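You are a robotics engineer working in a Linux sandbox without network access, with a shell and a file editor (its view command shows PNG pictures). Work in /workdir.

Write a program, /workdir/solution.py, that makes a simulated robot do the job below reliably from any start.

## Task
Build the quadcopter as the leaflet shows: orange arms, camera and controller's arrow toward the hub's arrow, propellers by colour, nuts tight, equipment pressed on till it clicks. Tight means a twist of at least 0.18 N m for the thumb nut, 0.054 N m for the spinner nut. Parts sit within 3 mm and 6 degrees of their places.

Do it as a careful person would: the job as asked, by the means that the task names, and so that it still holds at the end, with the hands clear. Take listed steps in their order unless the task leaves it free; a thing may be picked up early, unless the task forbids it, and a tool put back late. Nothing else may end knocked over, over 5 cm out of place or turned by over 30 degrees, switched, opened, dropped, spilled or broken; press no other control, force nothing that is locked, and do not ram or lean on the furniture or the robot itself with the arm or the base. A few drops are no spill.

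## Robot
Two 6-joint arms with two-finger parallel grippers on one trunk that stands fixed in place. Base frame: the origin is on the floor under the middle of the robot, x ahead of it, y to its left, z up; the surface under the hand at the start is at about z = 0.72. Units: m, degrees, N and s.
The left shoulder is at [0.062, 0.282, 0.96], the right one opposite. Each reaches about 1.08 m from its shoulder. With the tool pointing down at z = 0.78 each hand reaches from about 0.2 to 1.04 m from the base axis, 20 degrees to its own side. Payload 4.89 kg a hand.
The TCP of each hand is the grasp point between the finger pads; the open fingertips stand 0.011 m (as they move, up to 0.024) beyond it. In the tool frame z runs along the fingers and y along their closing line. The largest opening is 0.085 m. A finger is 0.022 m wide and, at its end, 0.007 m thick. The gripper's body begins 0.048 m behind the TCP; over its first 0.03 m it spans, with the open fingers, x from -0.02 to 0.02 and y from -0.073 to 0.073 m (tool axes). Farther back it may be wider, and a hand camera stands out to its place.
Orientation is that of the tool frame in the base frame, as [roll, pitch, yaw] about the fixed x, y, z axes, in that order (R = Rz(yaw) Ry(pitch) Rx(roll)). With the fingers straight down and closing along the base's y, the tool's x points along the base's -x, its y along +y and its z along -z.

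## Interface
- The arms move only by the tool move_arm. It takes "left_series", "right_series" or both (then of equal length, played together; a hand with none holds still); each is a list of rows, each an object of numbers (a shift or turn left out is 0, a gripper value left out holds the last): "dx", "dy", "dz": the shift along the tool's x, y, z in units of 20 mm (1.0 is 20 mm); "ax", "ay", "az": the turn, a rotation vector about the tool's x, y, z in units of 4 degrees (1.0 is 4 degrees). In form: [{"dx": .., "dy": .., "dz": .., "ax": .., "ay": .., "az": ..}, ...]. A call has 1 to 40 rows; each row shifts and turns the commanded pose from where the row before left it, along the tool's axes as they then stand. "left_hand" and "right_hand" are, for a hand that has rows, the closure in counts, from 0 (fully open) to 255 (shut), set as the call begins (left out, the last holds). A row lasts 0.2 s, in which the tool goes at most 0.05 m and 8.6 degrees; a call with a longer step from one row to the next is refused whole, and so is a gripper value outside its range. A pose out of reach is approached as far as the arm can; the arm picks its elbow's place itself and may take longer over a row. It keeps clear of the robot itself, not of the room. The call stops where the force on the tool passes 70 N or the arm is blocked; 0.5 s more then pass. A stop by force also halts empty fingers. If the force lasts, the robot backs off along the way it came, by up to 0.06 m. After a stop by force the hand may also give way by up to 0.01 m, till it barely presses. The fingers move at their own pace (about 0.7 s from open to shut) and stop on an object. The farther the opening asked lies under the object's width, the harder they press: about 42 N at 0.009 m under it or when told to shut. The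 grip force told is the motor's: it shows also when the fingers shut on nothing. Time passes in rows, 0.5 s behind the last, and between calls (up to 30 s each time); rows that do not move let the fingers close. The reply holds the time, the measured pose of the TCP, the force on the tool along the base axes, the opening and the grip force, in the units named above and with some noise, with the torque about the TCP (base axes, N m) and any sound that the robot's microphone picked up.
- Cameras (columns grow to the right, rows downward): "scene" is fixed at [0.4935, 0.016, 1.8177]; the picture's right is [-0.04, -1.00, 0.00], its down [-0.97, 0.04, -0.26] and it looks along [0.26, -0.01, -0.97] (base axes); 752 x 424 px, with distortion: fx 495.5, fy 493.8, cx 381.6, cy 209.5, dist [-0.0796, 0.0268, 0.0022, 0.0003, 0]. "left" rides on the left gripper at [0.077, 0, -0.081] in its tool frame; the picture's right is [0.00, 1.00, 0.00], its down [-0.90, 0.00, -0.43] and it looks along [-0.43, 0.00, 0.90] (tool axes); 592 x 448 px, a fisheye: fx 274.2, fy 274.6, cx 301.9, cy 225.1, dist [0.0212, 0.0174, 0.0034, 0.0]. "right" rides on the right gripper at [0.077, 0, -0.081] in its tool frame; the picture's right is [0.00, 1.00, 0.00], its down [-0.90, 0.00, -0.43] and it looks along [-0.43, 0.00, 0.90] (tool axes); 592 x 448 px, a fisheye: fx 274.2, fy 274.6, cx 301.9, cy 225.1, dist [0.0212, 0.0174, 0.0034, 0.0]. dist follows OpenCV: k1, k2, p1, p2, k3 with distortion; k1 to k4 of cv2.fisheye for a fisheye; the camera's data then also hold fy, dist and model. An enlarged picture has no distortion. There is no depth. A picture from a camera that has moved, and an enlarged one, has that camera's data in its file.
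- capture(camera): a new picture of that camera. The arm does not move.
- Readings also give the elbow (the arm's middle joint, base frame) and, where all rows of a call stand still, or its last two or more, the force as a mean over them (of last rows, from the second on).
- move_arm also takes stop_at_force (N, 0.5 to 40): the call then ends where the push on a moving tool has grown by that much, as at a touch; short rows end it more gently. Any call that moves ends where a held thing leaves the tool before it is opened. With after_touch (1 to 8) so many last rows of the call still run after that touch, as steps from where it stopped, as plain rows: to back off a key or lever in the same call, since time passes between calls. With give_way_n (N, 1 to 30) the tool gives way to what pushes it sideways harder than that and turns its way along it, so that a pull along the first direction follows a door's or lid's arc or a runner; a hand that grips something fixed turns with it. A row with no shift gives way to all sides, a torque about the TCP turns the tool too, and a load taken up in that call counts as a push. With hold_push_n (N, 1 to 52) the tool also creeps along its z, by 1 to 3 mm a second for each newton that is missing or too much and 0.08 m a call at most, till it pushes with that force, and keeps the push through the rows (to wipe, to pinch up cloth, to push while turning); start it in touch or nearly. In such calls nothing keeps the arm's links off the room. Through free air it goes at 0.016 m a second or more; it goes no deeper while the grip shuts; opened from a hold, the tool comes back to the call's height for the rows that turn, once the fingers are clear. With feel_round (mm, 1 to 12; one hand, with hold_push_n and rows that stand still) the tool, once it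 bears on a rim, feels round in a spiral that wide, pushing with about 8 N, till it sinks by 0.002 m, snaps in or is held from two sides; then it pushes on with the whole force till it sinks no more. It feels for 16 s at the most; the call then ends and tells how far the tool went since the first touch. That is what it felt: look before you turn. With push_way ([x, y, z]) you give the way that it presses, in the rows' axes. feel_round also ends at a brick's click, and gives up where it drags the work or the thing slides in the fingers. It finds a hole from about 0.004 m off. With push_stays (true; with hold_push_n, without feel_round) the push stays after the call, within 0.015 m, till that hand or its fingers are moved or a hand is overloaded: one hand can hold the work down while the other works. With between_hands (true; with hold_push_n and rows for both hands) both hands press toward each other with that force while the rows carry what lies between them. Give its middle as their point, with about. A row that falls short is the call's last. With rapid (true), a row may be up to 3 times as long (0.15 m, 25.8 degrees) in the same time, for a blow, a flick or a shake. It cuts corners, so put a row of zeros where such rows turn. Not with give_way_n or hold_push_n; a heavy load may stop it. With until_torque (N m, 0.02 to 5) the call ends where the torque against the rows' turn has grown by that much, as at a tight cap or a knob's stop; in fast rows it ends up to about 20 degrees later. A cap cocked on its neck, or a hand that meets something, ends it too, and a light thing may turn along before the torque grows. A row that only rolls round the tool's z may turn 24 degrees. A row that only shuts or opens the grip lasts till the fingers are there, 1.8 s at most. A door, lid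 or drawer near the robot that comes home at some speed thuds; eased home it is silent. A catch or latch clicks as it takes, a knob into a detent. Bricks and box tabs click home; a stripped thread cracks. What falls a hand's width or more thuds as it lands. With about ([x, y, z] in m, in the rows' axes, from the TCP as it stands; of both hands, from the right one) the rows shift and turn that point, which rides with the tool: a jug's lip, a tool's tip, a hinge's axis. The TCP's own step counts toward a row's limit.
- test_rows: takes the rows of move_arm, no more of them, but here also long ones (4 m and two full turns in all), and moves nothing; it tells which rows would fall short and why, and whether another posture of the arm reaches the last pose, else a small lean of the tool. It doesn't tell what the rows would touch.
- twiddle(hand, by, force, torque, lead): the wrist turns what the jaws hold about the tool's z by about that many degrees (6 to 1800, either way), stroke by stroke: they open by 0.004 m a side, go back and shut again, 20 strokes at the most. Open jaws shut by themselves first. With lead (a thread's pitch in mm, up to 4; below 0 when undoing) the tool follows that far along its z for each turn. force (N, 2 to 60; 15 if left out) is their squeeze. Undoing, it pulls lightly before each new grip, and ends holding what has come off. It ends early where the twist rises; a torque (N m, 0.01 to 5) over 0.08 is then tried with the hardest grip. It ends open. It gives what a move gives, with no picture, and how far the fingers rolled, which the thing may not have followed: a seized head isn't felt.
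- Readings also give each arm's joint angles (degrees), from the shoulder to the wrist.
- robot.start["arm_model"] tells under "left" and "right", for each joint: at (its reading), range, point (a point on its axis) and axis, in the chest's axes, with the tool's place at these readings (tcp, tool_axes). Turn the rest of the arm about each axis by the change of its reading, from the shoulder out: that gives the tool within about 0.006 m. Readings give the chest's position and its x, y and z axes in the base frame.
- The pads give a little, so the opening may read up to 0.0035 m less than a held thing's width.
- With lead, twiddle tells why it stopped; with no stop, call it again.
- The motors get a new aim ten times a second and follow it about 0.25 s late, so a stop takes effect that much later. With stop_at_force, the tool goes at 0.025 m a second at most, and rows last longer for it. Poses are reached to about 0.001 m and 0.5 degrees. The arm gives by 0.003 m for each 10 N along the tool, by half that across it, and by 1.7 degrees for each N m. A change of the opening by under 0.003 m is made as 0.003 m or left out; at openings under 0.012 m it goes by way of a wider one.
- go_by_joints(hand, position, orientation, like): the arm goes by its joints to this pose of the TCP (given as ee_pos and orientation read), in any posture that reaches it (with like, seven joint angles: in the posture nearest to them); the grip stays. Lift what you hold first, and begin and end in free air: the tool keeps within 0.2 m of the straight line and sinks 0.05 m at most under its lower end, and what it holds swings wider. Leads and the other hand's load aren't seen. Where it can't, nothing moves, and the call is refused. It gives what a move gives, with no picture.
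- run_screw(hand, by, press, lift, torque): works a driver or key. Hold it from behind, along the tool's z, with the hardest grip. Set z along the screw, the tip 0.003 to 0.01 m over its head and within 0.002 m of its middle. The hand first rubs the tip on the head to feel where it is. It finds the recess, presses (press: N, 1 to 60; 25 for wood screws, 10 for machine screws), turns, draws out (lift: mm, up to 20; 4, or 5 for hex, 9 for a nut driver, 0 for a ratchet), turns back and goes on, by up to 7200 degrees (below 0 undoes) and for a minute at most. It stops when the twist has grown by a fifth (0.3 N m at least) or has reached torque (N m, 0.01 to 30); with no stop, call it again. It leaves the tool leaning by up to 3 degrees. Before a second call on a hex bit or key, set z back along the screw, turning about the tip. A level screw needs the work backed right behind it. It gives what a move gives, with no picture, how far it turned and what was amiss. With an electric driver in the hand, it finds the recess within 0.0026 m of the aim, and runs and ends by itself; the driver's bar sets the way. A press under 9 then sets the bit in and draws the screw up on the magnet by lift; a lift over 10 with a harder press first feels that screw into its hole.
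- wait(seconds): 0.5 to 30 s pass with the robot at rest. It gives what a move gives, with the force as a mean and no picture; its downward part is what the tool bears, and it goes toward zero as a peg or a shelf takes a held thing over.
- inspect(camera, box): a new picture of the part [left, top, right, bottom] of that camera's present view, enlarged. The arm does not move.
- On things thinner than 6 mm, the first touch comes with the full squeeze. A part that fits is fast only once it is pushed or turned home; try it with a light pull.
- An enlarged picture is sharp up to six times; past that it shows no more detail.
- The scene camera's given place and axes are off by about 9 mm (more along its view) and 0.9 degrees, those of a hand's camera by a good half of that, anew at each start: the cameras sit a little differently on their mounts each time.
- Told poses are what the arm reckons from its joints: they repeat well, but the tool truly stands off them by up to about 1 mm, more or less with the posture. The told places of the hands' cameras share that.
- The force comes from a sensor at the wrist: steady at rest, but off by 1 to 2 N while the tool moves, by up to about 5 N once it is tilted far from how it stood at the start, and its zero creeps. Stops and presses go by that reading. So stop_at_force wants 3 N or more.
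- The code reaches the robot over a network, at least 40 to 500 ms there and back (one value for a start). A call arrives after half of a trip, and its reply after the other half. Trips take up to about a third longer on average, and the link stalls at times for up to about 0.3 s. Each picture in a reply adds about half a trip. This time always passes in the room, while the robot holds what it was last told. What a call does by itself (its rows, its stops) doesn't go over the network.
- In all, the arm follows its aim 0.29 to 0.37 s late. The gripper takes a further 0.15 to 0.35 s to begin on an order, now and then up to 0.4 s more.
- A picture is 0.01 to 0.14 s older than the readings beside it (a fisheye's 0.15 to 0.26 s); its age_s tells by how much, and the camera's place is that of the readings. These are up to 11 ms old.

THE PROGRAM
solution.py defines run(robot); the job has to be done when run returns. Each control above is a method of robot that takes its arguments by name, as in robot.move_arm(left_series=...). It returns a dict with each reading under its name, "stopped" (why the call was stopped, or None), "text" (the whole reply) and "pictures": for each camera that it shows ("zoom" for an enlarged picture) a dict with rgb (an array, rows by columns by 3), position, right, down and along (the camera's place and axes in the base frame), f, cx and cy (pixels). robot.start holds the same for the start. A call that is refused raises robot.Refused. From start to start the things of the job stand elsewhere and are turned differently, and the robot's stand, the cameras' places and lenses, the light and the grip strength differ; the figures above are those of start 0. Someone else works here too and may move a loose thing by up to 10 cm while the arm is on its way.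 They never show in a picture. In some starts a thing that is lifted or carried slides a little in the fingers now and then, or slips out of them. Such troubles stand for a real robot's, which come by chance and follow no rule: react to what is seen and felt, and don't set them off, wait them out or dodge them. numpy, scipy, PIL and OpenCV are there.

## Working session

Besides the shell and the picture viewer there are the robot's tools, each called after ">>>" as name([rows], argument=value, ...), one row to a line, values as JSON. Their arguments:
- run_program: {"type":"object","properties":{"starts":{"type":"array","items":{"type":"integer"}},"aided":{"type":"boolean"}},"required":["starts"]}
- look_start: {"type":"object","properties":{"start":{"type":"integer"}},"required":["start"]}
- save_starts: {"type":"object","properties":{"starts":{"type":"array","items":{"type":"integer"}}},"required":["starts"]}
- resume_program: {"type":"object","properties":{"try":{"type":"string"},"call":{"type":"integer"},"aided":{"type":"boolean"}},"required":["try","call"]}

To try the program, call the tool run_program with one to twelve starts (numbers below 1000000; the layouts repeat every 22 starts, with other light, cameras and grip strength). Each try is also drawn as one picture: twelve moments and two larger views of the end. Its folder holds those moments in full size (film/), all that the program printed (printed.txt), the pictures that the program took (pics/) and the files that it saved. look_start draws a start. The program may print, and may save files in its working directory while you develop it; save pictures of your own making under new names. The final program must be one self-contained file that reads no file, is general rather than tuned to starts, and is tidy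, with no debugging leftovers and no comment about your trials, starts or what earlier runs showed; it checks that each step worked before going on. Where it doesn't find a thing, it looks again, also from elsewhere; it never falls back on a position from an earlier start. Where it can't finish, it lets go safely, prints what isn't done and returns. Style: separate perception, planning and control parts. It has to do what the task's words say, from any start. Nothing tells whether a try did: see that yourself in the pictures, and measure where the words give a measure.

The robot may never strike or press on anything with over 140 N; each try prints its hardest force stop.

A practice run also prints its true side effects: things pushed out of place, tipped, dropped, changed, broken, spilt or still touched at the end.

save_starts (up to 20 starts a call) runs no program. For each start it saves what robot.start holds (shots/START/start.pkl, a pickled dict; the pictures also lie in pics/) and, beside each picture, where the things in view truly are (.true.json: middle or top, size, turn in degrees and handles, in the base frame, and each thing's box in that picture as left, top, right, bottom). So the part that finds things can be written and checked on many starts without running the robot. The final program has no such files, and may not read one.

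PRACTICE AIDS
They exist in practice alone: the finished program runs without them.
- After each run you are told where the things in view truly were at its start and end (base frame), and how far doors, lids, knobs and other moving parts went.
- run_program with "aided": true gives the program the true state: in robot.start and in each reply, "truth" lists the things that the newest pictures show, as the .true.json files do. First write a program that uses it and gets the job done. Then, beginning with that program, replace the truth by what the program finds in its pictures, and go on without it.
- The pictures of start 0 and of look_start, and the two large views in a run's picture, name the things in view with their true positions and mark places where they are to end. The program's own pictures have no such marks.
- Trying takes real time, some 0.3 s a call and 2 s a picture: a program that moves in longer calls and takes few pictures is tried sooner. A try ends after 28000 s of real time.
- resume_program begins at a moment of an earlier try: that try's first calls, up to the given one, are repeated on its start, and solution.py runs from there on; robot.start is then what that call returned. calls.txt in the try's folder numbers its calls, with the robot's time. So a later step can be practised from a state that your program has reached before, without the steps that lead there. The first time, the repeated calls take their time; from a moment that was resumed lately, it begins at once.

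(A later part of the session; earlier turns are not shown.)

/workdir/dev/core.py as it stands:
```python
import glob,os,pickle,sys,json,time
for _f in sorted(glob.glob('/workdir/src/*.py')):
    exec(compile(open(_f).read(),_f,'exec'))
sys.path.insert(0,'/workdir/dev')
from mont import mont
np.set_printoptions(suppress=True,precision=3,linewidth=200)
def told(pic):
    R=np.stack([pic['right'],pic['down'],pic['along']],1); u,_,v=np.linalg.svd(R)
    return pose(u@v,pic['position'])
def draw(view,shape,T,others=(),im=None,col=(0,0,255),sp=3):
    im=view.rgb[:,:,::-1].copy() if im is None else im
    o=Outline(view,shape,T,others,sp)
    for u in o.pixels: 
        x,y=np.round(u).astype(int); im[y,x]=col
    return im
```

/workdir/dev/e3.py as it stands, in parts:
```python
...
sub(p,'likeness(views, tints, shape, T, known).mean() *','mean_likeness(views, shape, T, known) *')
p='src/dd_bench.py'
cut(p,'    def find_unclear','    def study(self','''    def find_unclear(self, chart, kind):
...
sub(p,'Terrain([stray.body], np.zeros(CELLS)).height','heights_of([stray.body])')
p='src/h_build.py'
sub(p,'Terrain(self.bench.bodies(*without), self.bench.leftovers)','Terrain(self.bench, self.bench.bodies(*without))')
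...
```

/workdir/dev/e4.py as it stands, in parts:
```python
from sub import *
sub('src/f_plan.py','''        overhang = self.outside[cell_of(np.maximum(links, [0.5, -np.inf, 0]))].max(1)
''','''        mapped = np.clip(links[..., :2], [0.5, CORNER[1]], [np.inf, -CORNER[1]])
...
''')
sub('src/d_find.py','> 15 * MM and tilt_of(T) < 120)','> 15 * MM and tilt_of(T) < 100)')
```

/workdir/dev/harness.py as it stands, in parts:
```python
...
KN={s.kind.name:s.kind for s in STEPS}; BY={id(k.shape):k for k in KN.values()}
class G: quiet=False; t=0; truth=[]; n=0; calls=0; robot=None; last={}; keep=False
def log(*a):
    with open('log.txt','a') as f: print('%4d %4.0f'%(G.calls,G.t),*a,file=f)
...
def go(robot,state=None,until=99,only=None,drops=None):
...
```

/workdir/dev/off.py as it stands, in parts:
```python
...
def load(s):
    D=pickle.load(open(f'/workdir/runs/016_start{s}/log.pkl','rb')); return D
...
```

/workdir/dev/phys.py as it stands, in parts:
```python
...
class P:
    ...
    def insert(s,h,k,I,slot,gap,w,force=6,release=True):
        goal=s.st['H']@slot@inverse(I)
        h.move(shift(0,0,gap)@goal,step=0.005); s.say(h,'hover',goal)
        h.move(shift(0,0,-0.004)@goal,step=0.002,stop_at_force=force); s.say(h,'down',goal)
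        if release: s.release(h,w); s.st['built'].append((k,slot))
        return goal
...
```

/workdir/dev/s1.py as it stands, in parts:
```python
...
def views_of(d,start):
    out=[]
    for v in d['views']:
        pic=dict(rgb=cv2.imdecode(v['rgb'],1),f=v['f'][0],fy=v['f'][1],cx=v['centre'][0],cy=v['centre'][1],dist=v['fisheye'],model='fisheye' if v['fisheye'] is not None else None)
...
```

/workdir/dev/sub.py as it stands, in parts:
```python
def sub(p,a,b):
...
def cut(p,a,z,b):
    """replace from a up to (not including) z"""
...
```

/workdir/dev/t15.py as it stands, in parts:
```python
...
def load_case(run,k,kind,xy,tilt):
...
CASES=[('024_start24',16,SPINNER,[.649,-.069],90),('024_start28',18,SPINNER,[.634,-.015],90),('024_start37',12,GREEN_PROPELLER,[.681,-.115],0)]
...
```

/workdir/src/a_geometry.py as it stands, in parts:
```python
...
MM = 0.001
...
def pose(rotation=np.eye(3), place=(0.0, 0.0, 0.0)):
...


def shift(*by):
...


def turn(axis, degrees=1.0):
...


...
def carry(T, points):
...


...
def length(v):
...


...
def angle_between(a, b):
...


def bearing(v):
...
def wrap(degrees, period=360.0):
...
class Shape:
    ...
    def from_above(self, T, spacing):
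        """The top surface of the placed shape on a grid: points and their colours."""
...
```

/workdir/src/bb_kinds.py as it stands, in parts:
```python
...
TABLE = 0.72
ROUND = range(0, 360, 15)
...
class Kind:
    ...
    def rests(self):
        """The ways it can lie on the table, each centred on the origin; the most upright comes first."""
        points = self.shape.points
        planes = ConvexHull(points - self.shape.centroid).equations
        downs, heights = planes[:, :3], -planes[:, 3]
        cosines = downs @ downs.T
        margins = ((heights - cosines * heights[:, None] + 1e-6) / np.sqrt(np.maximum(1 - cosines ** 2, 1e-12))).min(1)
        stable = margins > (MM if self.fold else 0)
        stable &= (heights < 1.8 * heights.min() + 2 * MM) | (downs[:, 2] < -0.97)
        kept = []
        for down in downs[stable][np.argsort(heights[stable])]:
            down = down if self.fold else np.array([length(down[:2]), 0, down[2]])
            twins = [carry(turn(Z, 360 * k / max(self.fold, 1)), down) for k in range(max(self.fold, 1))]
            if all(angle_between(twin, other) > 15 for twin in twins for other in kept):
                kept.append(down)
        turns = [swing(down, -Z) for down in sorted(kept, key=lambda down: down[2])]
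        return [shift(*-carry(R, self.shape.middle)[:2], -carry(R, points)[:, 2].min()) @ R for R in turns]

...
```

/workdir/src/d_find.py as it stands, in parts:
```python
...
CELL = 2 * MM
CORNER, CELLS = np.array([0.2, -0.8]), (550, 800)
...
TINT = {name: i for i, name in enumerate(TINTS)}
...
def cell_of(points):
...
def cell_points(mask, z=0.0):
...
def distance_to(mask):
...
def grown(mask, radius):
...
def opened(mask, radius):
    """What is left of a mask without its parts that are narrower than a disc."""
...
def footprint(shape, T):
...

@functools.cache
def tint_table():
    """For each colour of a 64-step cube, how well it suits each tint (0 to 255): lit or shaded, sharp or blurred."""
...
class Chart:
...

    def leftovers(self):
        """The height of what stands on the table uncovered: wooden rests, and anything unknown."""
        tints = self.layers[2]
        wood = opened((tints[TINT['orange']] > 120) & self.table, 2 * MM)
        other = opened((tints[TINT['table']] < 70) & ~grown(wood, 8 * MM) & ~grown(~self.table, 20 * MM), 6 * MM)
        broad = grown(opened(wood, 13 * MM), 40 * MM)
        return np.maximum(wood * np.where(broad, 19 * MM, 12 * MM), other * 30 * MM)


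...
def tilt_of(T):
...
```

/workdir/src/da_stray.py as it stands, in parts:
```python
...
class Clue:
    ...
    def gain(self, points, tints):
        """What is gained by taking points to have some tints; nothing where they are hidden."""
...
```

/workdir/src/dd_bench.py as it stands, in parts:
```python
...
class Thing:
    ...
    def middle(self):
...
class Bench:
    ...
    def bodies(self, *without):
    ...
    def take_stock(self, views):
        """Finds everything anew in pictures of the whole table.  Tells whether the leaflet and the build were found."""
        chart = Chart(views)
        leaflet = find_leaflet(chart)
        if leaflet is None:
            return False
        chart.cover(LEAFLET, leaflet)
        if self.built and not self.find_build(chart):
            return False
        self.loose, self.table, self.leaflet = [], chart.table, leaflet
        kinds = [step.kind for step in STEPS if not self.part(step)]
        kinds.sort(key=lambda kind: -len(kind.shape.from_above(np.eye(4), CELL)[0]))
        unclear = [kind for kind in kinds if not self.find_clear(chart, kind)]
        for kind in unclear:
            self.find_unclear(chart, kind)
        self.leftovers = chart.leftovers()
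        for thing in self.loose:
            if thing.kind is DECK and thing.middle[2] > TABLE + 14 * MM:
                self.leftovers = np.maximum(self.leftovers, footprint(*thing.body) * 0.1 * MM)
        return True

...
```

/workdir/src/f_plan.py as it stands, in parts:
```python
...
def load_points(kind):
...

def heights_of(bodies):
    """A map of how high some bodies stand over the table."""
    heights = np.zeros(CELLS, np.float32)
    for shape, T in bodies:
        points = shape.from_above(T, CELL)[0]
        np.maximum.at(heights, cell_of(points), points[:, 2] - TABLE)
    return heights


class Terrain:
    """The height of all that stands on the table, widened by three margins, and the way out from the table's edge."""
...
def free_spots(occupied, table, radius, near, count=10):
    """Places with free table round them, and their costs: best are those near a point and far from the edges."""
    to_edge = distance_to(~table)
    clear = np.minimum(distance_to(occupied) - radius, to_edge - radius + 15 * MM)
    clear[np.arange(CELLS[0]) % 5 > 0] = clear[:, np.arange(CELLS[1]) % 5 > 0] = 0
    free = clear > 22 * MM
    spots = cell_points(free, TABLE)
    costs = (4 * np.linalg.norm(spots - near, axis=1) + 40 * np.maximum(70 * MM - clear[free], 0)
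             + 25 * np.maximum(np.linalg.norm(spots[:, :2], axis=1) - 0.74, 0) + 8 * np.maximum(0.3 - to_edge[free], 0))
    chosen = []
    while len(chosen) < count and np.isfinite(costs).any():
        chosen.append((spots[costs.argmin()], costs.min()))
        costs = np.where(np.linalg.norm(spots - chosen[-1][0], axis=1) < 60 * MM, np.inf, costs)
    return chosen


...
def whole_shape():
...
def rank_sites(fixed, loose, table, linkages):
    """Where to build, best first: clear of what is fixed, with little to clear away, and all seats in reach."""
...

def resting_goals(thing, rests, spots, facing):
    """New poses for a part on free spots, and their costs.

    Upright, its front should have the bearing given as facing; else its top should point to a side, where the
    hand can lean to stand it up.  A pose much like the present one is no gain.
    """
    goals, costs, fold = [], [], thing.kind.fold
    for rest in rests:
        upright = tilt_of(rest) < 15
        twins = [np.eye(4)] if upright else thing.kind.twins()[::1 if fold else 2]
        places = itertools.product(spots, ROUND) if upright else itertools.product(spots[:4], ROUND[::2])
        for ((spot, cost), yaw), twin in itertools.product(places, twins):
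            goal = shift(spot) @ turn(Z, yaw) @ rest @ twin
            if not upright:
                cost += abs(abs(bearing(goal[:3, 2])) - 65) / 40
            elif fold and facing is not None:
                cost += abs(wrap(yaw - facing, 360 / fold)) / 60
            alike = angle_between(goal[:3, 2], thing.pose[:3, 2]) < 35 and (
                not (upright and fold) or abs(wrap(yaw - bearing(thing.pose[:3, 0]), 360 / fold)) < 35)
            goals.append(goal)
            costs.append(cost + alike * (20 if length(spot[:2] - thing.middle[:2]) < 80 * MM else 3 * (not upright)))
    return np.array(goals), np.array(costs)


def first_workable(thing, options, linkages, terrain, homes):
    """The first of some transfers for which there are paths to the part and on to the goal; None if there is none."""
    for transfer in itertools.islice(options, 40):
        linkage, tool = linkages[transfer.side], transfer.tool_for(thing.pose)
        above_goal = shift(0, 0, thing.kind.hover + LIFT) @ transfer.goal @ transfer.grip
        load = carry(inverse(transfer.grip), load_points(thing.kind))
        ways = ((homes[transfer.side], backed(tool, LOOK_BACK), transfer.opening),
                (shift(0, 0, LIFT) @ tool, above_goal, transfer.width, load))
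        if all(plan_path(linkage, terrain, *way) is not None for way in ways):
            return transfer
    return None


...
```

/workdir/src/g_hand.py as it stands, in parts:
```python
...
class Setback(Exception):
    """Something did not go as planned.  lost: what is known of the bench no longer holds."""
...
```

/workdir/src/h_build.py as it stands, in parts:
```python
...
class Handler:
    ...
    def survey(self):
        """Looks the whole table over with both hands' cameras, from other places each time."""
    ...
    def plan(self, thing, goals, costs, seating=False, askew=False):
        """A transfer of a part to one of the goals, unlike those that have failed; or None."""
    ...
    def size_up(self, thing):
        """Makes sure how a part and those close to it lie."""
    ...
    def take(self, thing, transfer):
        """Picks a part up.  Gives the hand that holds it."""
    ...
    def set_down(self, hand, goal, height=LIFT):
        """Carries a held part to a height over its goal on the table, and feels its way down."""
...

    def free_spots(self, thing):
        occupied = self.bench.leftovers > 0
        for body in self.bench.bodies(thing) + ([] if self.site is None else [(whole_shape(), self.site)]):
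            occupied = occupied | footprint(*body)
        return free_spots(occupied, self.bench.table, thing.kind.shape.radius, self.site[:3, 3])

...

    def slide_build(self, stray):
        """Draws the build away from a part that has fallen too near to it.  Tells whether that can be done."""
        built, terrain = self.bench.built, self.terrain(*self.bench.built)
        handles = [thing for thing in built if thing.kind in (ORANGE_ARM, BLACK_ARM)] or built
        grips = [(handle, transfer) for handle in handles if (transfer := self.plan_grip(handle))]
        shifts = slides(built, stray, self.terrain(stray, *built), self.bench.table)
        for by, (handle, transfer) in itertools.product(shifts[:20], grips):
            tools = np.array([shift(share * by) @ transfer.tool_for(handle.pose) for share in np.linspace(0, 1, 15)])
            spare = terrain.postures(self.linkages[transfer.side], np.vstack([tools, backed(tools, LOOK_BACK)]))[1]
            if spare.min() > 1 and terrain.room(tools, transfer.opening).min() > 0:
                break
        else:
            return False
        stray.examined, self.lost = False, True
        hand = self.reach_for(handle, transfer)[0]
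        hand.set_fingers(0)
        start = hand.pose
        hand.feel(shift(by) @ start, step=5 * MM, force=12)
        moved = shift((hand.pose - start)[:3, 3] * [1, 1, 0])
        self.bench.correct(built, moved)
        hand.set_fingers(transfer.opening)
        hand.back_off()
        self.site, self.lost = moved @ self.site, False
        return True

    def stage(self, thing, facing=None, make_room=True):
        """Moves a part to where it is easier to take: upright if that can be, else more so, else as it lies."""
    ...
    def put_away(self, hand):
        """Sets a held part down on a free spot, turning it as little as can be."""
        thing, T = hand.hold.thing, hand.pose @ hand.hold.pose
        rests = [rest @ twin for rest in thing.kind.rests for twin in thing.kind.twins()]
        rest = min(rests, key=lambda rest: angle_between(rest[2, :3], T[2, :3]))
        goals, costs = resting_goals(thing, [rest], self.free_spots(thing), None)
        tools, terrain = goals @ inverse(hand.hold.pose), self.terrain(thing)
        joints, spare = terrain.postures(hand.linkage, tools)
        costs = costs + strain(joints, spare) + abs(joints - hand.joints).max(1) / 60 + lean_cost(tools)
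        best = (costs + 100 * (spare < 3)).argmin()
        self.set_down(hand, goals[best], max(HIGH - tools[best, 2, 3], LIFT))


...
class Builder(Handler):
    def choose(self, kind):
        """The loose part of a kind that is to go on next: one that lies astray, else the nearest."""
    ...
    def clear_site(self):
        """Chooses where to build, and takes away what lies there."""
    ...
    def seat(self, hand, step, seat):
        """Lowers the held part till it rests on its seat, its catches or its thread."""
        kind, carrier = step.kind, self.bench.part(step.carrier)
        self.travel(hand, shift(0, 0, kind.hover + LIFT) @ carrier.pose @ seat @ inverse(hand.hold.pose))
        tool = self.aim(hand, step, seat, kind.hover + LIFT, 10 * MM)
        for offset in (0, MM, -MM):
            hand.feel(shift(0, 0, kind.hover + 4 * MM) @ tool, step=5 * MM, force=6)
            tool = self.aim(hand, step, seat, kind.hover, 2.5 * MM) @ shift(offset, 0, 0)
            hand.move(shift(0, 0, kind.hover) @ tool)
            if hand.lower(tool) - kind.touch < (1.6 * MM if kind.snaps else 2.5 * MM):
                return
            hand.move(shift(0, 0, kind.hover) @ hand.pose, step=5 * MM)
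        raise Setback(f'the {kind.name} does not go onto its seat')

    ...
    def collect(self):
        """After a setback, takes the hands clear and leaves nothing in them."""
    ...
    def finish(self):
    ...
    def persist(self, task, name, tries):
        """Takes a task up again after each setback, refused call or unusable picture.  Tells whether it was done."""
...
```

```bash
cd /workdir; grep -n "SETBACK" runs/024_start*/log.txt | grep -v "dropped\|no way to take" | cut -c1-170; echo; grep -n -B14 "does not go onto" runs/024_start24/log.txt | cut -c1-170 | head -70
```

```text
runs/024_start23/log.txt:73: 165  417 SETBACK the black arm slipped out of the fingers True
runs/024_start23/log.txt:94: 218  519 SETBACK the black arm does not go onto its seat False
runs/024_start23/log.txt:99: 223  528 SETBACK the black arm slipped out of the fingers True
runs/024_start23/log.txt:136: 323  754 SETBACK the top deck sits badly in the fingers False
runs/024_start24/log.txt:111: 228  556 SETBACK the thumb nut does not go onto its seat False
runs/024_start24/log.txt:180: 382 1076 SETBACK the battery slipped out of the fingers True
runs/024_start24/log.txt:217: 467 1236 SETBACK the controller does not go onto its seat False
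runs/024_start24/log.txt:400: 827 2177 SETBACK the spinner nut slipped out of the fingers True
runs/024_start24/log.txt:409: 863 2254 SETBACK the fingers did not close on the spinner nut as they should False
runs/024_start25/log.txt:237: 541 1718 SETBACK there is no way to put the canopy on True
runs/024_start25/log.txt:277: 665 2168 SETBACK there is no way to put the canopy on True
runs/024_start25/log.txt:317: 789 2617 SETBACK there is no way to put the canopy on True
runs/024_start25/log.txt:357: 913 3067 SETBACK there is no way to put the canopy on True
runs/024_start25/log.txt:397:1037 3517 SETBACK there is no way to put the canopy on True
runs/024_start25/log.txt:437:1161 3966 SETBACK there is no way to put the canopy on True
runs/024_start25/log.txt:477:1285 4415 SETBACK there is no way to put the canopy on True
runs/024_start25/log.txt:517:1409 4864 SETBACK there is no way to put the canopy on True
runs/024_start25/log.txt:557:1533 5314 SETBACK there is no way to put the canopy on True
runs/024_start28/log.txt:179: 400 1207 SETBACK the fingers did not close on the battery as they should False
runs/024_start28/log.txt:183: 405 1221 SETBACK the battery is not where it was seen True
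runs/024_start28/log.txt:243: 536 1521 SETBACK the mast slipped out of the fingers True
runs/024_start28/log.txt:405: 860 2622 SETBACK the spinner nut slipped out of the fingers True
runs/024_start28/log.txt:423: 916 2761 SETBACK the spinner nut slipped out of the fingers True
runs/024_start28/log.txt:431: 947 2827 SETBACK the spinner nut is not where it was seen True
runs/024_start28/log.txt:457:1034 3026 SETBACK the spinner nut is not where it was seen True
runs/024_start28/log.txt:465:1063 3093 SETBACK the spinner nut is not where it was seen True
runs/024_start28/log.txt:499:1139 3433 SETBACK the spinner nut is not where it was seen True
runs/024_start28/log.txt:516:1202 3576 SETBACK the spinner nut is not where it was seen True
runs/024_start33/log.txt:242: 543 1596 SETBACK there is no way to put the canopy on True
runs/024_start33/log.txt:282: 662 2013 SETBACK there is no way to put the canopy on True
runs/024_start33/log.txt:322: 782 2437 SETBACK there is no way to put the canopy on True
runs/024_start33/log.txt:362: 901 2850 SETBACK there is no way to put the canopy on True
runs/024_start33/log.txt:402:1021 3269 SETBACK there is no way to put the canopy on True
runs/024_start33/log.txt:442:1140 3681 SETBACK there is no way to put the canopy on True
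runs/024_start33/log.txt:482:1260 4099 SETBACK there is no way to put the canopy on True
runs/024_start33/log.txt:522:1379 4510 SETBACK there is no way to put the canopy on True
runs/024_start33/log.txt:562:1499 4932 SETBACK there is no way to put the canopy on True

97- 206  520    reach_for thumbnut #58 q0.61 [0.3 -0.0 -0.0] [-0.0 -0.0 -1.5] tr [0.0 -0.0 0.4] y0 t0/0
98- 209  526    shut 24.1 F [-0.7 0.3 0.5]
99- 210  526    sight_grip thumbnut #59 q0.57 [0.2 -0.1 -0.2] [-0.3 -0.7 -2.0] tr [0.4 -0.3 -0.7] y0 t1/0
100- 213  535    held #60 q0.72 [-0.0 -0.0 0.1] [0.0 -0.2 0.0] tr [0.9 -0.3 0.0] y0 t0/1 
101- 213  535    sight_anchors topdeck #61 q0.62 [0.1 -0.1 -0.1] [0.0 0.0 0.0] tr [0.1 -0.0 0.1] y-0 t0/0
102- 215  537    held #62 q0.68 [-0.1 -0.0 0.1] [-0.0 0.0 3.9] tr [1.0 -0.1 -0.6] y0 t1/0 
103- 215  537    sight_anchors topdeck #63 q0.54 [0.0 0.1 -0.2] [0.0 0.1 0.0] tr [0.1 0.1 -0.1] y-0 t0/0
104- 217  541    lower from [-0.2 0.5 16.0] to [0.1 -0.1 12.7] touch F [-0.3 0.1 -0.3]
105- 220  544    held #64 q0.68 [-0.0 0.0 0.1] [-0.0 -0.0 -2.0] tr [0.2 0.1 -0.7] y0 t0/1 
106- 220  544    sight_anchors topdeck #65 q0.57 [0.1 0.1 0.0] [0.0 0.0 0.1] tr [0.3 0.2 -0.0] y0 t0/0
107- 222  547    lower from [-0.4 0.1 15.9] to [-0.1 0.1 13.4] touch F [-0.4 -0.1 1.0]
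108- 225  550    held #66 q0.68 [-0.0 0.0 -0.0] [-0.0 -0.0 0.0] tr [0.2 0.1 -0.0] y0 t0/1 
109- 225  550    sight_anchors topdeck #67 q0.58 [-0.2 0.1 0.1] [0.0 0.0 -0.0] tr [0.1 0.3 0.0] y0 t0/0
110- 227  554    lower from [0.2 0.2 16.5] to [-0.1 -0.2 12.6] touch F [-0.9 0.2 -0.6]
111: 228  556 SETBACK the thumb nut does not go onto its seat False
--
203- 445 1201    reach_for controller #118 q0.57 [0.7 -0.2 0.0] [0.0 -0.0 -0.2] tr [0.3 -0.9 0.5] y-1 t0/0
204- 448 1208    shut 28.1 F [0.0 0.2 0.3]
205- 449 1208    sight_grip controller #119 q0.62 [0.1 0.0 0.9] [0.1 0.5 -0.6] tr [0.3 -1.6 0.4] y-1 t0/0
206- 452 1216    held #120 q0.70 [0.0 0.0 -0.0] [0.1 0.1 -0.0] tr [-0.2 -0.7 1.3] y-1 t1/1 
207- 452 1216    sight_anchors topdeck #121 q0.72 [-1.2 -0.2 -0.1] [-0.0 0.0 0.0] tr [-0.5 -0.4 0.3] y-1 t0/0
208- 454 1219    held #122 q0.66 [0.2 0.0 -0.3] [0.0 -0.0 0.0] tr [0.6 -1.4 1.3] y-1 t0/0 
209- 454 1219    sight_anchors topdeck #123 q0.51 [0.2 0.1 -0.4] [-0.1 -0.0 0.0] tr [-0.3 -0.3 -0.1] y-1 t0/0
210- 456 1222    lower from [0.2 0.1 7.0] to [-0.0 0.2 2.5] touch F [0.0 0.0 0.6]
211- 459 1225    held #124 q0.66 [0.0 -0.0 -0.1] [0.0 0.0 0.0] tr [0.5 -1.4 1.5] y-1 t0/0 
212- 459 1225    sight_anchors topdeck #125 q0.50 [0.2 0.3 -0.1] [-0.0 0.0 0.0] tr [-0.1 0.1 -0.2] y-1 t0/0
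213- 461 1229    lower from [-0.2 0.0 7.1] to [0.0 0.3 2.7] touch F [0.0 0.3 0.5]
214- 464 1231    held #126 q0.66 [0.1 -0.0 -0.1] [0.1 0.1 0.0] tr [0.5 -0.7 1.6] y-1 t0/0 
215- 464 1231    sight_anchors topdeck #127 q0.49 [-0.3 0.2 -0.2] [-0.0 0.0 -0.0] tr [-0.4 0.3 -0.4] y-1 t0/0
216- 466 1234    lower from [-0.1 0.2 7.4] to [1.0 0.3 5.7] touch F [-0.5 0.2 0.0]
217: 467 1236 SETBACK the controller does not go onto its seat False
```

```bash
cd /workdir; cat dev/sub.py; cat > /tmp/e1.py <<'EOF'
import sys; sys.path.insert(0,'/workdir/dev')
from sub import *
# 1. shade of the build is not an obstacle
sub('src/d_find.py','''    def leftovers(self):
        """The height of what stands on the table uncovered: wooden rests, and anything unknown."""
        tints = self.layers[2]
        wood = opened((tints[TINT['orange']] > 120) & self.table, 2 * MM)
        other = opened((tints[TINT['table']] < 70) & ~grown(wood, 8 * MM) & ~grown(~self.table, 20 * MM), 6 * MM)
        broad = grown(opened(wood, 13 * MM), 40 * MM)
''','''    def leftovers(self, shading):
        """The height of what stands on the table uncovered: wooden rests, and anything unknown.

        shading: bodies whose shadows are not to be taken for things.
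        """
        tints, shade = self.layers[2], grown(heights_of(shading) > 0, 30 * MM)
        wood = opened((tints[TINT['orange']] > 120) & self.table & ~grown(heights_of(shading) > 0, 16 * MM), 2 * MM)
        other = (tints[TINT['table']] < 70) & ~shade & ~grown(wood, 8 * MM) & ~grown(~self.table, 20 * MM)
        other, broad = opened(other, 6 * MM), grown(opened(wood, 13 * MM), 40 * MM)
''')
sub('src/d_find.py','''        tints, shade = self.layers[2], grown(heights_of(shading) > 0, 30 * MM)
        wood = opened((tints[TINT['orange']] > 120) & self.table & ~grown(heights_of(shading) > 0, 16 * MM), 2 * MM)
        other = (tints[TINT['table']] < 70) & ~shade & ~grown(wood, 8 * MM) & ~grown(~self.table, 20 * MM)
        other, broad = opened(other, 6 * MM), grown(opened(wood, 13 * MM), 40 * MM)
''','''        tints, away = self.layers[2], distance_to(heights_of(shading) > 0)
        wood = opened((tints[TINT['orange']] > 120) & self.table & (away > 16 * MM), 2 * MM)
        other = (tints[TINT['table']] < 70) & (away > 30 * MM) & ~grown(wood, 8 * MM) & ~grown(~self.table, 20 * MM)
        other, broad = opened(other, 6 * MM), grown(opened(wood, 13 * MM), 40 * MM)
''')
h='''def heights_of(bodies):
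    """A map of how high some bodies stand over the table."""
    heights = np.zeros(CELLS, np.float32)
    for shape, T in bodies:
        points = shape.from_above(T, CELL)[0]
        np.maximum.at(heights, cell_of(points), points[:, 2] - TABLE)
    return heights


'''
sub('src/f_plan.py',h,'')
sub('src/d_find.py','@functools.cache\ndef tint_table():',h+'@functools.cache\ndef tint_table():')
sub('src/dd_bench.py','chart.leftovers()','chart.leftovers([thing.body for thing in self.built])')
EOF
python3 /tmp/e1.py; grep -n "leftovers()" dev/*.py | head; cd dev; python3 - <<'EOF'
from core import *
print(distance_to(np.zeros(CELLS,bool)).min())
for k in {s.kind for s in STEPS}:
    pts=k.shape.points; planes=ConvexHull(pts-k.shape.centroid).equations; downs,heights=planes[:,:3],-planes[:,3]
    cos=downs@downs.T; m=((heights-cos*heights[:,None]+1e-6)/np.sqrt(np.maximum(1-cos**2,1e-12))).min(1)
    new=(m>6*MM)&~((heights<1.8*heights.min()+2*MM)|(downs[:,2]<-.97))
    print(k.name,'r%.0f'%(k.shape.radius*1000),[round(tilt_of(r)) for r in k.rests],'new',sorted({(tuple(d.round(1)+0),round(h*1000),round(x*1000)) for d,h,x in zip(downs[new],heights[new],m[new])}))
EOF
```

```text
def sub(p,a,b):
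    p='/workdir/'+p; s=open(p).read(); assert s.count(a)==1,(p,s.count(a),a); open(p,'w').write(s.replace(a,b))
def cut(p,a,z,b):
    """replace from a up to (not including) z"""
    p='/workdir/'+p; s=open(p).read(); assert s.count(a)==1,(p,s.count(a),a); i=s.index(a); j=s.index(z,i+len(a)) if z else len(s); open(p,'w').write(s[:i]+b+s[j:])
dev/e1.py:34:''','''        self.leftovers = chart.leftovers()''','''        kinds = [step.kind for step in STEPS if not self.part(step)]
dev/t2.py:20:    H=c.leftovers(); tab=c.table; out[s]=dict(things=th,table=tab,leaflet=L,left=H)
131.072
spinner nut r14 [0, 90, 109, 180] new []
controller r21 [0, 90, 90, 90, 90, 179] new []
hub r61 [0] new []
canopy r50 [0, 90, 180] new [((np.float64(-1.0), np.float64(0.0), np.float64(0.0)), 43, 7), ((np.float64(1.0), np.float64(0.0), np.float64(0.0)), 43, 7)]
thumb nut r15 [0, 90, 180] new []
black arm r64 [11, 90, 90] new []
green propeller r64 [0, 71, 112, 180] new []
battery r33 [0, 89, 180] new [((np.float64(-1.0), np.float64(0.0), np.float64(0.0)), 28, 9), ((np.float64(1.0), np.float64(0.0), np.float64(0.0)), 28, 9)]
top deck r107 [0] new [((np.float64(0.0), np.float64(0.0), np.float64(1.0)), 9, 7)]
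camera r21 [0, 90, 90, 90, 90, 180] new []
mast r29 [0, 83, 180] new []
orange arm r64 [11, 90, 90] new []
white propeller r64 [0, 71, 112, 180] new []
```

```bash
cd /workdir; cat > /tmp/e2.py <<'EOF'
import sys; sys.path.insert(0,'/workdir/dev')
from sub import *
sub('src/bb_kinds.py','''        stable &= (heights < 1.8 * heights.min() + 2 * MM) | (downs[:, 2] < -0.97)
''','''        on_end = (abs(downs[:, 0]) > 0.97) & (margins > 6 * MM)
        stable &= (heights < 1.8 * heights.min() + 2 * MM) | (downs[:, 2] < -0.97) | on_end
''')
cut('src/f_plan.py','def free_spots(','    chosen = []\n','''def free_spots(clearance, table, radius, near, count=10):
    """Places with free table round them, and their costs: best are those near a point and far from the edges."""
    to_edge, clear = distance_to(~table), clearance - radius
    free = clear > min(22 * MM, 60 * MM - radius)
    free[np.arange(CELLS[0]) % 5 > 0] = free[:, np.arange(CELLS[1]) % 5 > 0] = False
    spots = cell_points(free, TABLE)
    costs = (4 * np.linalg.norm(spots - near, axis=1) + 40 * np.maximum(70 * MM - clear[free], 0)
             + 25 * np.maximum(np.linalg.norm(spots[:, :2], axis=1) - 0.74, 0) + 8 * np.maximum(0.3 - to_edge[free], 0))
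''')
cut('src/f_plan.py','def resting_goals(','def first_workable(','''def resting_goals(thing, rests, occupied, table, near, facing):
    """New poses for a part on free spots near a point, and their costs.

    Upright, its front should have the bearing given as facing; else its top should point to a side, where the
    hand can lean to stand it up.  A pose much like the present one is no gain.
    """
    clearance = np.minimum(distance_to(occupied), distance_to(~table) + 15 * MM)
    goals, costs, fold, spots = [], [], thing.kind.fold, free_spots(clearance, table, thing.kind.shape.radius, near)
    for rest in rests:
        upright = tilt_of(rest) < 15
        twins = [np.eye(4)] if upright else thing.kind.twins()[::1 if fold else 2]
        places = itertools.product(spots, ROUND) if upright else itertools.product(spots[:4], ROUND[::2])
        for ((spot, cost), yaw), twin in itertools.product(places, twins):
            goal = shift(spot) @ turn(Z, yaw) @ rest @ twin
            if clearance[cell_of(carry(goal, load_points(thing.kind)))].min() < 18 * MM:
                continue
            if not upright:
                cost += abs(abs(bearing(goal[:3, 2])) - 65) / 40
            elif fold and facing is not None:
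                cost += abs(wrap(yaw - facing, 360 / fold)) / 60
            alike = angle_between(goal[:3, 2], thing.pose[:3, 2]) < 35 and (
                not (upright and fold) or abs(wrap(yaw - bearing(thing.pose[:3, 0]), 360 / fold)) < 35)
            goals.append(goal)
            costs.append(cost + alike * (20 if length(spot[:2] - thing.middle[:2]) < 80 * MM else 3 * (not upright)))
    return np.reshape(goals, (-1, 4, 4)), np.array(costs)


''')
cut('src/h_build.py','    def free_spots(self, thing):','    def slide_build(','''    def resting_goals(self, thing, rests, facing=None):
        occupied = (self.bench.leftovers > 0) | (heights_of(self.bench.bodies(thing) + [(whole_shape(), self.site)]) > 0)
        return resting_goals(thing, rests, occupied, self.bench.table, self.site[:3, 3], facing)

    def relocate(self, thing, rests, facing, askew):
        """Moves a part to a free spot, where it is to lie in one of some ways.  Tells whether that can be done."""
        goals, costs = self.resting_goals(thing, rests, facing)
        transfer = len(goals) and self.plan(thing, goals, costs, askew=askew)
        if transfer:
            self.set_down(self.take(thing, transfer), transfer.goal)
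        return bool(transfer)

''')
sub('src/h_build.py','''        """Sets a held part down on a free spot, turning it as little as can be."""''','''        """Sets a held part down on a free spot, turning it as little as can be; with none, where it was taken."""''')
sub('src/h_build.py','''        goals, costs = resting_goals(thing, [rest], self.free_spots(thing), None)
''','''        goals, costs = self.resting_goals(thing, [rest])
        goals, costs = np.vstack([goals, [thing.pose]]), np.r_[costs, 90]
''')
sub('src/h_build.py','''        for offset in (0, MM, -MM):
''','''        for offset in (0 * X, X, -X, 0.8 * Y, -0.8 * Y):
''')
sub('src/h_build.py','''@ shift(offset, 0, 0)''','''@ shift(offset * MM)''')
EOF
python3 /tmp/e2.py; python3 dev/lint.py | grep -v "unused local"; sed -n 1,60p src/a_geometry.py; grep -n "def from_above" -A22 src/a_geometry.py
```

```text
unused globals ['colour', 'run']
unused members []
foreign attrs Refused T accumulate all any append argmax argmin as_matrix as_rotvec astype at capture choice copy default_rng det equations get inspect inv items join max mean min move_arm neighbors norm outer partition permutation query ravel remove repeat reshape round simplices sort splitlines start startswith sum transpose uniform values x
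2685 lines; over 120: 1 max 121
"""Builds the small quadcopter of the leaflet with two arms.

The file has four parts: the parts' shapes, perception (pictures to poses), planning (grasps,
free places, arm postures) and control (motions and the building steps).  Lengths are in metres
and angles in degrees; only the shapes are written in millimetres.  A pose is a 4 x 4 matrix.
"""
import contextlib
import dataclasses
import functools
import itertools

import cv2
import numpy as np
from scipy import ndimage
from scipy.optimize import least_squares
from scipy.spatial import ConvexHull, cKDTree
from scipy.spatial.distance import cdist
from scipy.spatial.transform import Rotation

MM = 0.001
X, Y, Z = np.eye(3)


# ======================================================================================
# Geometry
# ======================================================================================

def pose(rotation=np.eye(3), place=(0.0, 0.0, 0.0)):
    T = np.eye(4)
    T[:3, :3], T[:3, 3] = rotation, place
    return T


def shift(*by):
    return pose(place=by[0] if len(by) == 1 else by)


def turn(axis, degrees=1.0):
    return pose(cv2.Rodrigues(np.radians(degrees) * np.asarray(axis, float))[0])


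def inverse(T):
    return np.linalg.inv(T)


def carry(T, points):
    return np.asarray(points) @ T[:3, :3].T + T[:3, 3]


def unit(v):
    return v / np.maximum(np.linalg.norm(v, axis=-1, keepdims=True), 1e-12)


def length(v):
    return float(np.linalg.norm(v))


def rotation_vector(T):
    return Rotation.from_matrix(T[:3, :3]).as_rotvec(degrees=True)

187:    def from_above(self, T, spacing):
188-        """The top surface of the placed shape on a grid: points and their colours."""
189-        placed = carry(T, self.points)
190-        low, high = np.floor(placed.min(0) / spacing), np.ceil(placed.max(0) / spacing)
191-        cells = np.mgrid[low[0]:high[0] + 1, low[1]:high[1] + 1, :1].reshape(3, -1).T * spacing
192-        cells[:, 2] = placed[:, 2].mean()
193-        eye = carry(T, self.middle) + 100 * Z
194-        rays = unit(cells - eye)
195-        far, colour, _, _ = cast([(self, T)], eye, rays)
196-        hit = np.isfinite(far)
197-        return eye + rays[hit] * far[hit, None], colour[hit]
198-
199-    def holds(self, points, depth):
200-        """Which points lie inside, deeper than some depth."""
201-        outside = [(points @ solid.planes[:, :3].T + solid.planes[:, 3]).max(1) for solid in self.solids]
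202-        return np.min(outside, 0) < -depth
203-
204-    def cast(self, origin, rays):
205-        """Distance, colour and normal of the first surface that each unit ray meets."""
206-        far, colour, normal = np.full(len(rays), np.inf), np.zeros(len(rays), int), np.zeros((len(rays), 3))
207-        to = self.middles - origin
208-        near = (to * to).sum(1) - (rays @ to.T) ** 2 < self.radii ** 2
209-        for k in np.nonzero(near.any(0))[0]:
```

```bash
cd /workdir; awk 'length>120{print FILENAME": "FNR": "$0}' src/*.py; python3 - <<'EOF'
import sys; sys.path.insert(0,'/workdir/dev')
from sub import *
sub('src/h_build.py','''        occupied = (self.bench.leftovers > 0) | (heights_of(self.bench.bodies(thing) + [(whole_shape(), self.site)]) > 0)
''','''        occupied = self.bench.leftovers + heights_of(self.bench.bodies(thing) + [(whole_shape(), self.site)]) > 0
''')
EOF
cd dev; sed -i 's/c.leftovers()/c.leftovers([])/' t2.py; cat s1.py | head -20; cat > t16.py <<'EOF'
from t15 import *
from s1 import views_of
import core
for c in CASES:
    b,t=load_case(*c); B=b.bench; P=t.pose
    f=sorted(glob.glob(f'/workdir/runs/{c[0]}/keep/stock*.pkl'))[-3]; d=pickle.load(open(f,'rb'))
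    B.take_stock(views_of(d,None)); t=b.choose(c[2]); t.pose=P; t.examined=True; t.astray=False
    class Stop(Exception): pass
    def rf(handle,transfer):
        fr=sys._getframe(1); print(c[0],'handle',handle.kind.name,transfer.side,'by',fr.f_locals['by']); raise Stop
    b.reach_for=rf
    try: print(c[0],b.slide_build(t))
    except Stop: pass
EOF
mkdir -p /tmp/w; cd /tmp/w; PYTHONPATH=/workdir/dev python3 /workdir/dev/t16.py
```

```text
src/h_build.py: 209:         occupied = (self.bench.leftovers > 0) | (heights_of(self.bench.bodies(thing) + [(whole_shape(), self.site)]) > 0)
import sys; sys.path.insert(0,'/workdir/dev')
from core import *
def views_of(d,start):
    out=[]
    for v in d['views']:
        pic=dict(rgb=cv2.imdecode(v['rgb'],1),f=v['f'][0],fy=v['f'][1],cx=v['centre'][0],cy=v['centre'][1],dist=v['fisheye'],model='fisheye' if v['fisheye'] is not None else None)
        out.append(View(pic,v['tool'],inverse(v['tool'])@v['camera'],[(finger_shape(round(v['opening']/MM)),v['tool'])]))
    return out
if __name__=='__main__':
    d=pickle.load(open('/workdir/runs/018_start2/keep/stock001.pkl','rb')); V=views_of(d,None); c=Chart(V)
    im=np.dstack([c.layers[0,0],c.bare*255,c.table*255]).astype(np.uint8); cv2.imwrite('/workdir/v/m2.png',im[::-1,::-1])Traceback (most recent call last):
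  File "/workdir/dev/t16.py", line 1, in <module>
    from t15 import *
  File "/workdir/dev/t15.py", line 1, in <module>
    from harness import *
  File "/workdir/dev/harness.py", line 2, in <module>
    import core
  File "/workdir/dev/core.py", line 3, in <module>
    exec(compile(open(_f).read(),_f,'exec'))
    ~~~~^^^^^^^^^^^^^^^^^^^^^^^^^^^^^^^^^^^^
  File "/workdir/src/a_geometry.py", line 12, in <module>
    import cv2
ModuleNotFoundError: No module named 'cv2'
```

```bash
cd /workdir/dev; python3 t16.py; (python3 t4.py 0 1 5 8 9 10 > /tmp/a.txt 2>&1 &) ; python3 t4.py 11 12 13 15 18; sleep 60; cat /tmp/a.txt
```

```text
11 site [0.59 0.  ] -90 built 20 takes 30 cpu 67 sim 2041
12 site [0.59 0.  ] -90 built 20 takes 32 cpu 77 sim 2086
13 site [ 0.55 -0.16] 75 built 20 takes 32 cpu 96 sim 2101
15 site [0.56 0.  ] -90 built 20 takes 29 cpu 86 sim 2036
18 site [ 0.57 -0.14] 90 built 20 takes 33 cpu 96 sim 2203
0 site [ 0.58 -0.14] -105 built 20 takes 36 cpu 102 sim 2353
1 site [0.59 0.06] -90 built 20 takes 32 cpu 87 sim 2148
5 site [ 0.61 -0.04] -90 built 20 takes 26 cpu 61 sim 1916
8 site [0.57 0.  ] -135 built 20 takes 28 cpu 78 sim 2022
9 site [ 0.53 -0.2 ] 120 built 20 takes 27 cpu 54 sim 1920
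10 site [ 0.51 -0.02] 90 built 20 takes 27 cpu 68 sim 1929Traceback (most recent call last):
  File "/workdir/dev/t16.py", line 7, in <module>
    B.take_stock(views_of(d,None)); t=b.choose(c[2]); t.pose=P; t.examined=True; t.astray=False
    ~~~~~~~~~~~~^^^^^^^^^^^^^^^^^^
  File "/workdir/dev/harness.py", line 39, in <lambda>
    def deco(w): f=getattr(cls,name); setattr(cls,name,lambda *a,**k: w(f,*a,**k))
                                                                      ~^^^^^^^^^^
  File "/workdir/dev/harness.py", line 73, in _
    log('   stock',ok,'missing',miss,'cpu%.0f'%(time.process_time()-t)); G.n+=1; keep(f'stock{G.n:03d}',dict(views=[slim(v) for v in views],built=[(x.kind.name,x.pose) for x in s.built],loose=[(x.kind.name,x.pose) for x in s.loose])); return ok
                                                                                                                    ~~~~^^^
  File "/workdir/dev/harness.py", line 34, in slim
    def slim(v): return dict(rgb=cv2.imencode('.png',v.rgb)[1],f=v.f,centre=v.centre,fisheye=v.fisheye,tool=v.tool,camera=v.camera,opening=G.opening)
                                                                                                                                           ^^^^^^^^^
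AttributeError: type object 'G' has no attribute 'opening'
```

```bash
cd /workdir/dev; sed -i 's/^class G: quiet=False;/class G: opening=0; quiet=False;/' harness.py; python3 t16.py; rm -rf keep dump log.txt; cat > /workdir/solution.py <<'EOF'
import sys; sys.path.insert(0,'/workdir/dev')
from harness import *
def flip(b):
    b.survey(); b.clear_site.__func__
    hub=b.choose(HUB); others=[t for t in b.bench.loose if t is not hub]
    fixed=(b.bench.leftovers>0)|footprint(LEAFLET,b.bench.leaflet)
    b.site=rank_sites(fixed,others,b.bench.table,b.linkages)[0]
    def state():
        t=b.choose(CANOPY); b.size_up(t); log('CANOPY tilt',tilt_of(t.pose),t.astray); return t
    ends=[r for r in CANOPY.rests if abs(r[2,0])>.9]; log('rests',[round(tilt_of(r)) for r in CANOPY.rests],len(ends))
    def turn_over():
        t=state()
        if tilt_of(t.pose)<20:
            log('to end',b.relocate(t,ends,None,False) or b.relocate(t,CANOPY.rests[:1],0,True)); raise Setback('again')
        if tilt_of(t.pose)<160:
            log('to back',b.relocate(t,CANOPY.rests[-1:],None,False)); raise Setback('again')
    def back():
        t=state()
        if tilt_of(t.pose)>20: b.stage(t,0); raise Setback('again')
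    def guarded(f):
        b.collect()
        if b.lost: b.survey()
        f()
    log('A',b.persist(lambda: guarded(turn_over),'a',5)); log('B',b.persist(lambda: guarded(back),'b',5)); b.finish()
def run(robot): go(robot, only=flip)
EOF
```

```text
024_start24 False
024_start28 handle orange arm left by [-0.135  0.036  0.   ]
024_start37 handle orange arm right by [0.04  0.069 0.   ]
```

>>> run_program(starts=[25,33], aided=true)

```text
start 25: the program ran to its end; ended at 354 s after 107 calls; force stops 0; side effects: none; picture: runs/025_start25/film.png
truly, at the start (base frame, m): quadcopter hub middle [0.785, -0.181, 0.743], turned 85.0 degrees; motor arm middle [0.663, -0.134, 0.748], turned 104.0 degrees; motor arm middle [0.655, 0.149, 0.755], turned -157.0 degrees; motor arm middle [0.679, 0.094, 0.755], turned -157.0 degrees; motor arm middle [0.632, 0.204, 0.755], turned -157.0 degrees; top deck middle [0.876, 0.24, 0.736], turned 9.0 degrees; small propeller middle [0.673, -0.335, 0.725], turned 32.0 degrees; small propeller middle [0.698, -0.458, 0.725], turned 4.0 degrees; small propeller middle [0.691, -0.42, 0.725], turned 0.0 degrees; small propeller middle [0.643, -0.552, 0.725], turned 19.0 degrees; thumb nut middle [0.826, 0.021, 0.726], turned 6.0 degrees; flight controller middle [0.878, -0.365, 0.727], turned 72.0 degrees; small battery middle [0.865, -0.302, 0.731], turned -111.0 degrees; nose camera middle [0.953, -0.471, 0.731], turned 173.0 degrees; snap canopy middle [0.884, -0.587, 0.734], turned -61.0 degrees; compass mast middle [0.814, -0.463, 0.734], turned 49.0 degrees
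truly, at the end (base frame, m): quadcopter hub middle [0.785, -0.181, 0.743], turned 85.0 degrees; motor arm middle [0.663, -0.134, 0.748], turned 104.0 degrees; motor arm middle [0.655, 0.149, 0.755], turned -157.0 degrees; motor arm middle [0.679, 0.094, 0.755], turned -157.0 degrees; motor arm middle [0.632, 0.204, 0.755], turned -157.0 degrees; top deck middle [0.876, 0.24, 0.736], turned 9.0 degrees; small propeller middle [0.673, -0.335, 0.725], turned 32.0 degrees; small propeller middle [0.698, -0.458, 0.725], turned 4.0 degrees; small propeller middle [0.691, -0.42, 0.725], turned 0.0 degrees; small propeller middle [0.643, -0.552, 0.725], turned 19.0 degrees; thumb nut middle [0.826, 0.021, 0.726], turned 6.0 degrees; flight controller middle [0.878, -0.365, 0.727], turned 72.0 degrees; small battery middle [0.865, -0.302, 0.731], turned -111.0 degrees; nose camera middle [0.953, -0.471, 0.731], turned 173.0 degrees; snap canopy middle [0.56, -0.261, 0.734], turned -120.0 degrees; compass mast middle [0.814, -0.463, 0.734], turned 49.0 degrees
a: again.
b: again.
b: again.

start 33: the program ran to its end; ended at 670 s after 222 calls; force stops 0; side effects: none; picture: runs/025_start33/film.png
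truly, at the start (base frame, m): quadcopter hub middle [0.773, 0.046, 0.743], turned 72.0 degrees; motor arm middle [0.695, 0.172, 0.748], turned 161.0 degrees; motor arm middle [0.681, 0.422, 0.748], turned -85.0 degrees; motor arm middle [0.78, 0.288, 0.755], turned 178.0 degrees; motor arm middle [0.785, 0.408, 0.755], turned 178.0 degrees; top deck middle [1.015, 0.356, 0.736], turned 79.0 degrees; small propeller middle [0.641, -0.045, 0.725], turned -120.0 degrees; small propeller middle [0.637, -0.194, 0.725], turned 162.0 degrees; small propeller middle [0.686, -0.278, 0.725], turned 28.0 degrees; small propeller middle [0.624, -0.426, 0.725], turned 37.0 degrees; thumb nut middle [0.944, 0.086, 0.726], turned 86.0 degrees; flight controller middle [0.796, -0.075, 0.727], turned -160.0 degrees; small battery middle [0.986, -0.315, 0.731], turned 149.0 degrees; nose camera middle [0.874, -0.281, 0.731], turned -98.0 degrees; snap canopy middle [0.982, -0.426, 0.734], turned -148.0 degrees; compass mast middle [0.944, -0.097, 0.734], turned 7.0 degrees
truly, at the end (base frame, m): quadcopter hub middle [0.773, 0.046, 0.743], turned 72.0 degrees; motor arm middle [0.695, 0.172, 0.748], turned 161.0 degrees; motor arm middle [0.681, 0.422, 0.748], turned -85.0 degrees; motor arm middle [0.78, 0.288, 0.755], turned 178.0 degrees; motor arm middle [0.785, 0.408, 0.755], turned 178.0 degrees; top deck middle [1.015, 0.356, 0.736], turned 79.0 degrees; small propeller middle [0.641, -0.045, 0.725], turned -120.0 degrees; small propeller middle [0.637, -0.194, 0.725], turned 162.0 degrees; small propeller middle [0.686, -0.278, 0.725], turned 28.0 degrees; small propeller middle [0.624, -0.426, 0.725], turned 37.0 degrees; thumb nut middle [0.944, 0.086, 0.726],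 turned 86.0 degrees; flight controller middle [0.796, -0.075, 0.727], turned -160.0 degrees; small battery middle [0.986, -0.315, 0.731], turned 149.0 degrees; nose camera middle [0.874, -0.281, 0.731], turned -98.0 degrees; snap canopy middle [0.539, -0.329, 0.734], turned -149.0 degrees; compass mast middle [0.944, -0.097, 0.734], turned 7.0 degrees
a: the fingers did not close on the canopy as they should.
a: the canopy is not where it was seen.
a: again.
a: again.
b: again.
b: again.
b: again.
b: again.
b: again.
```

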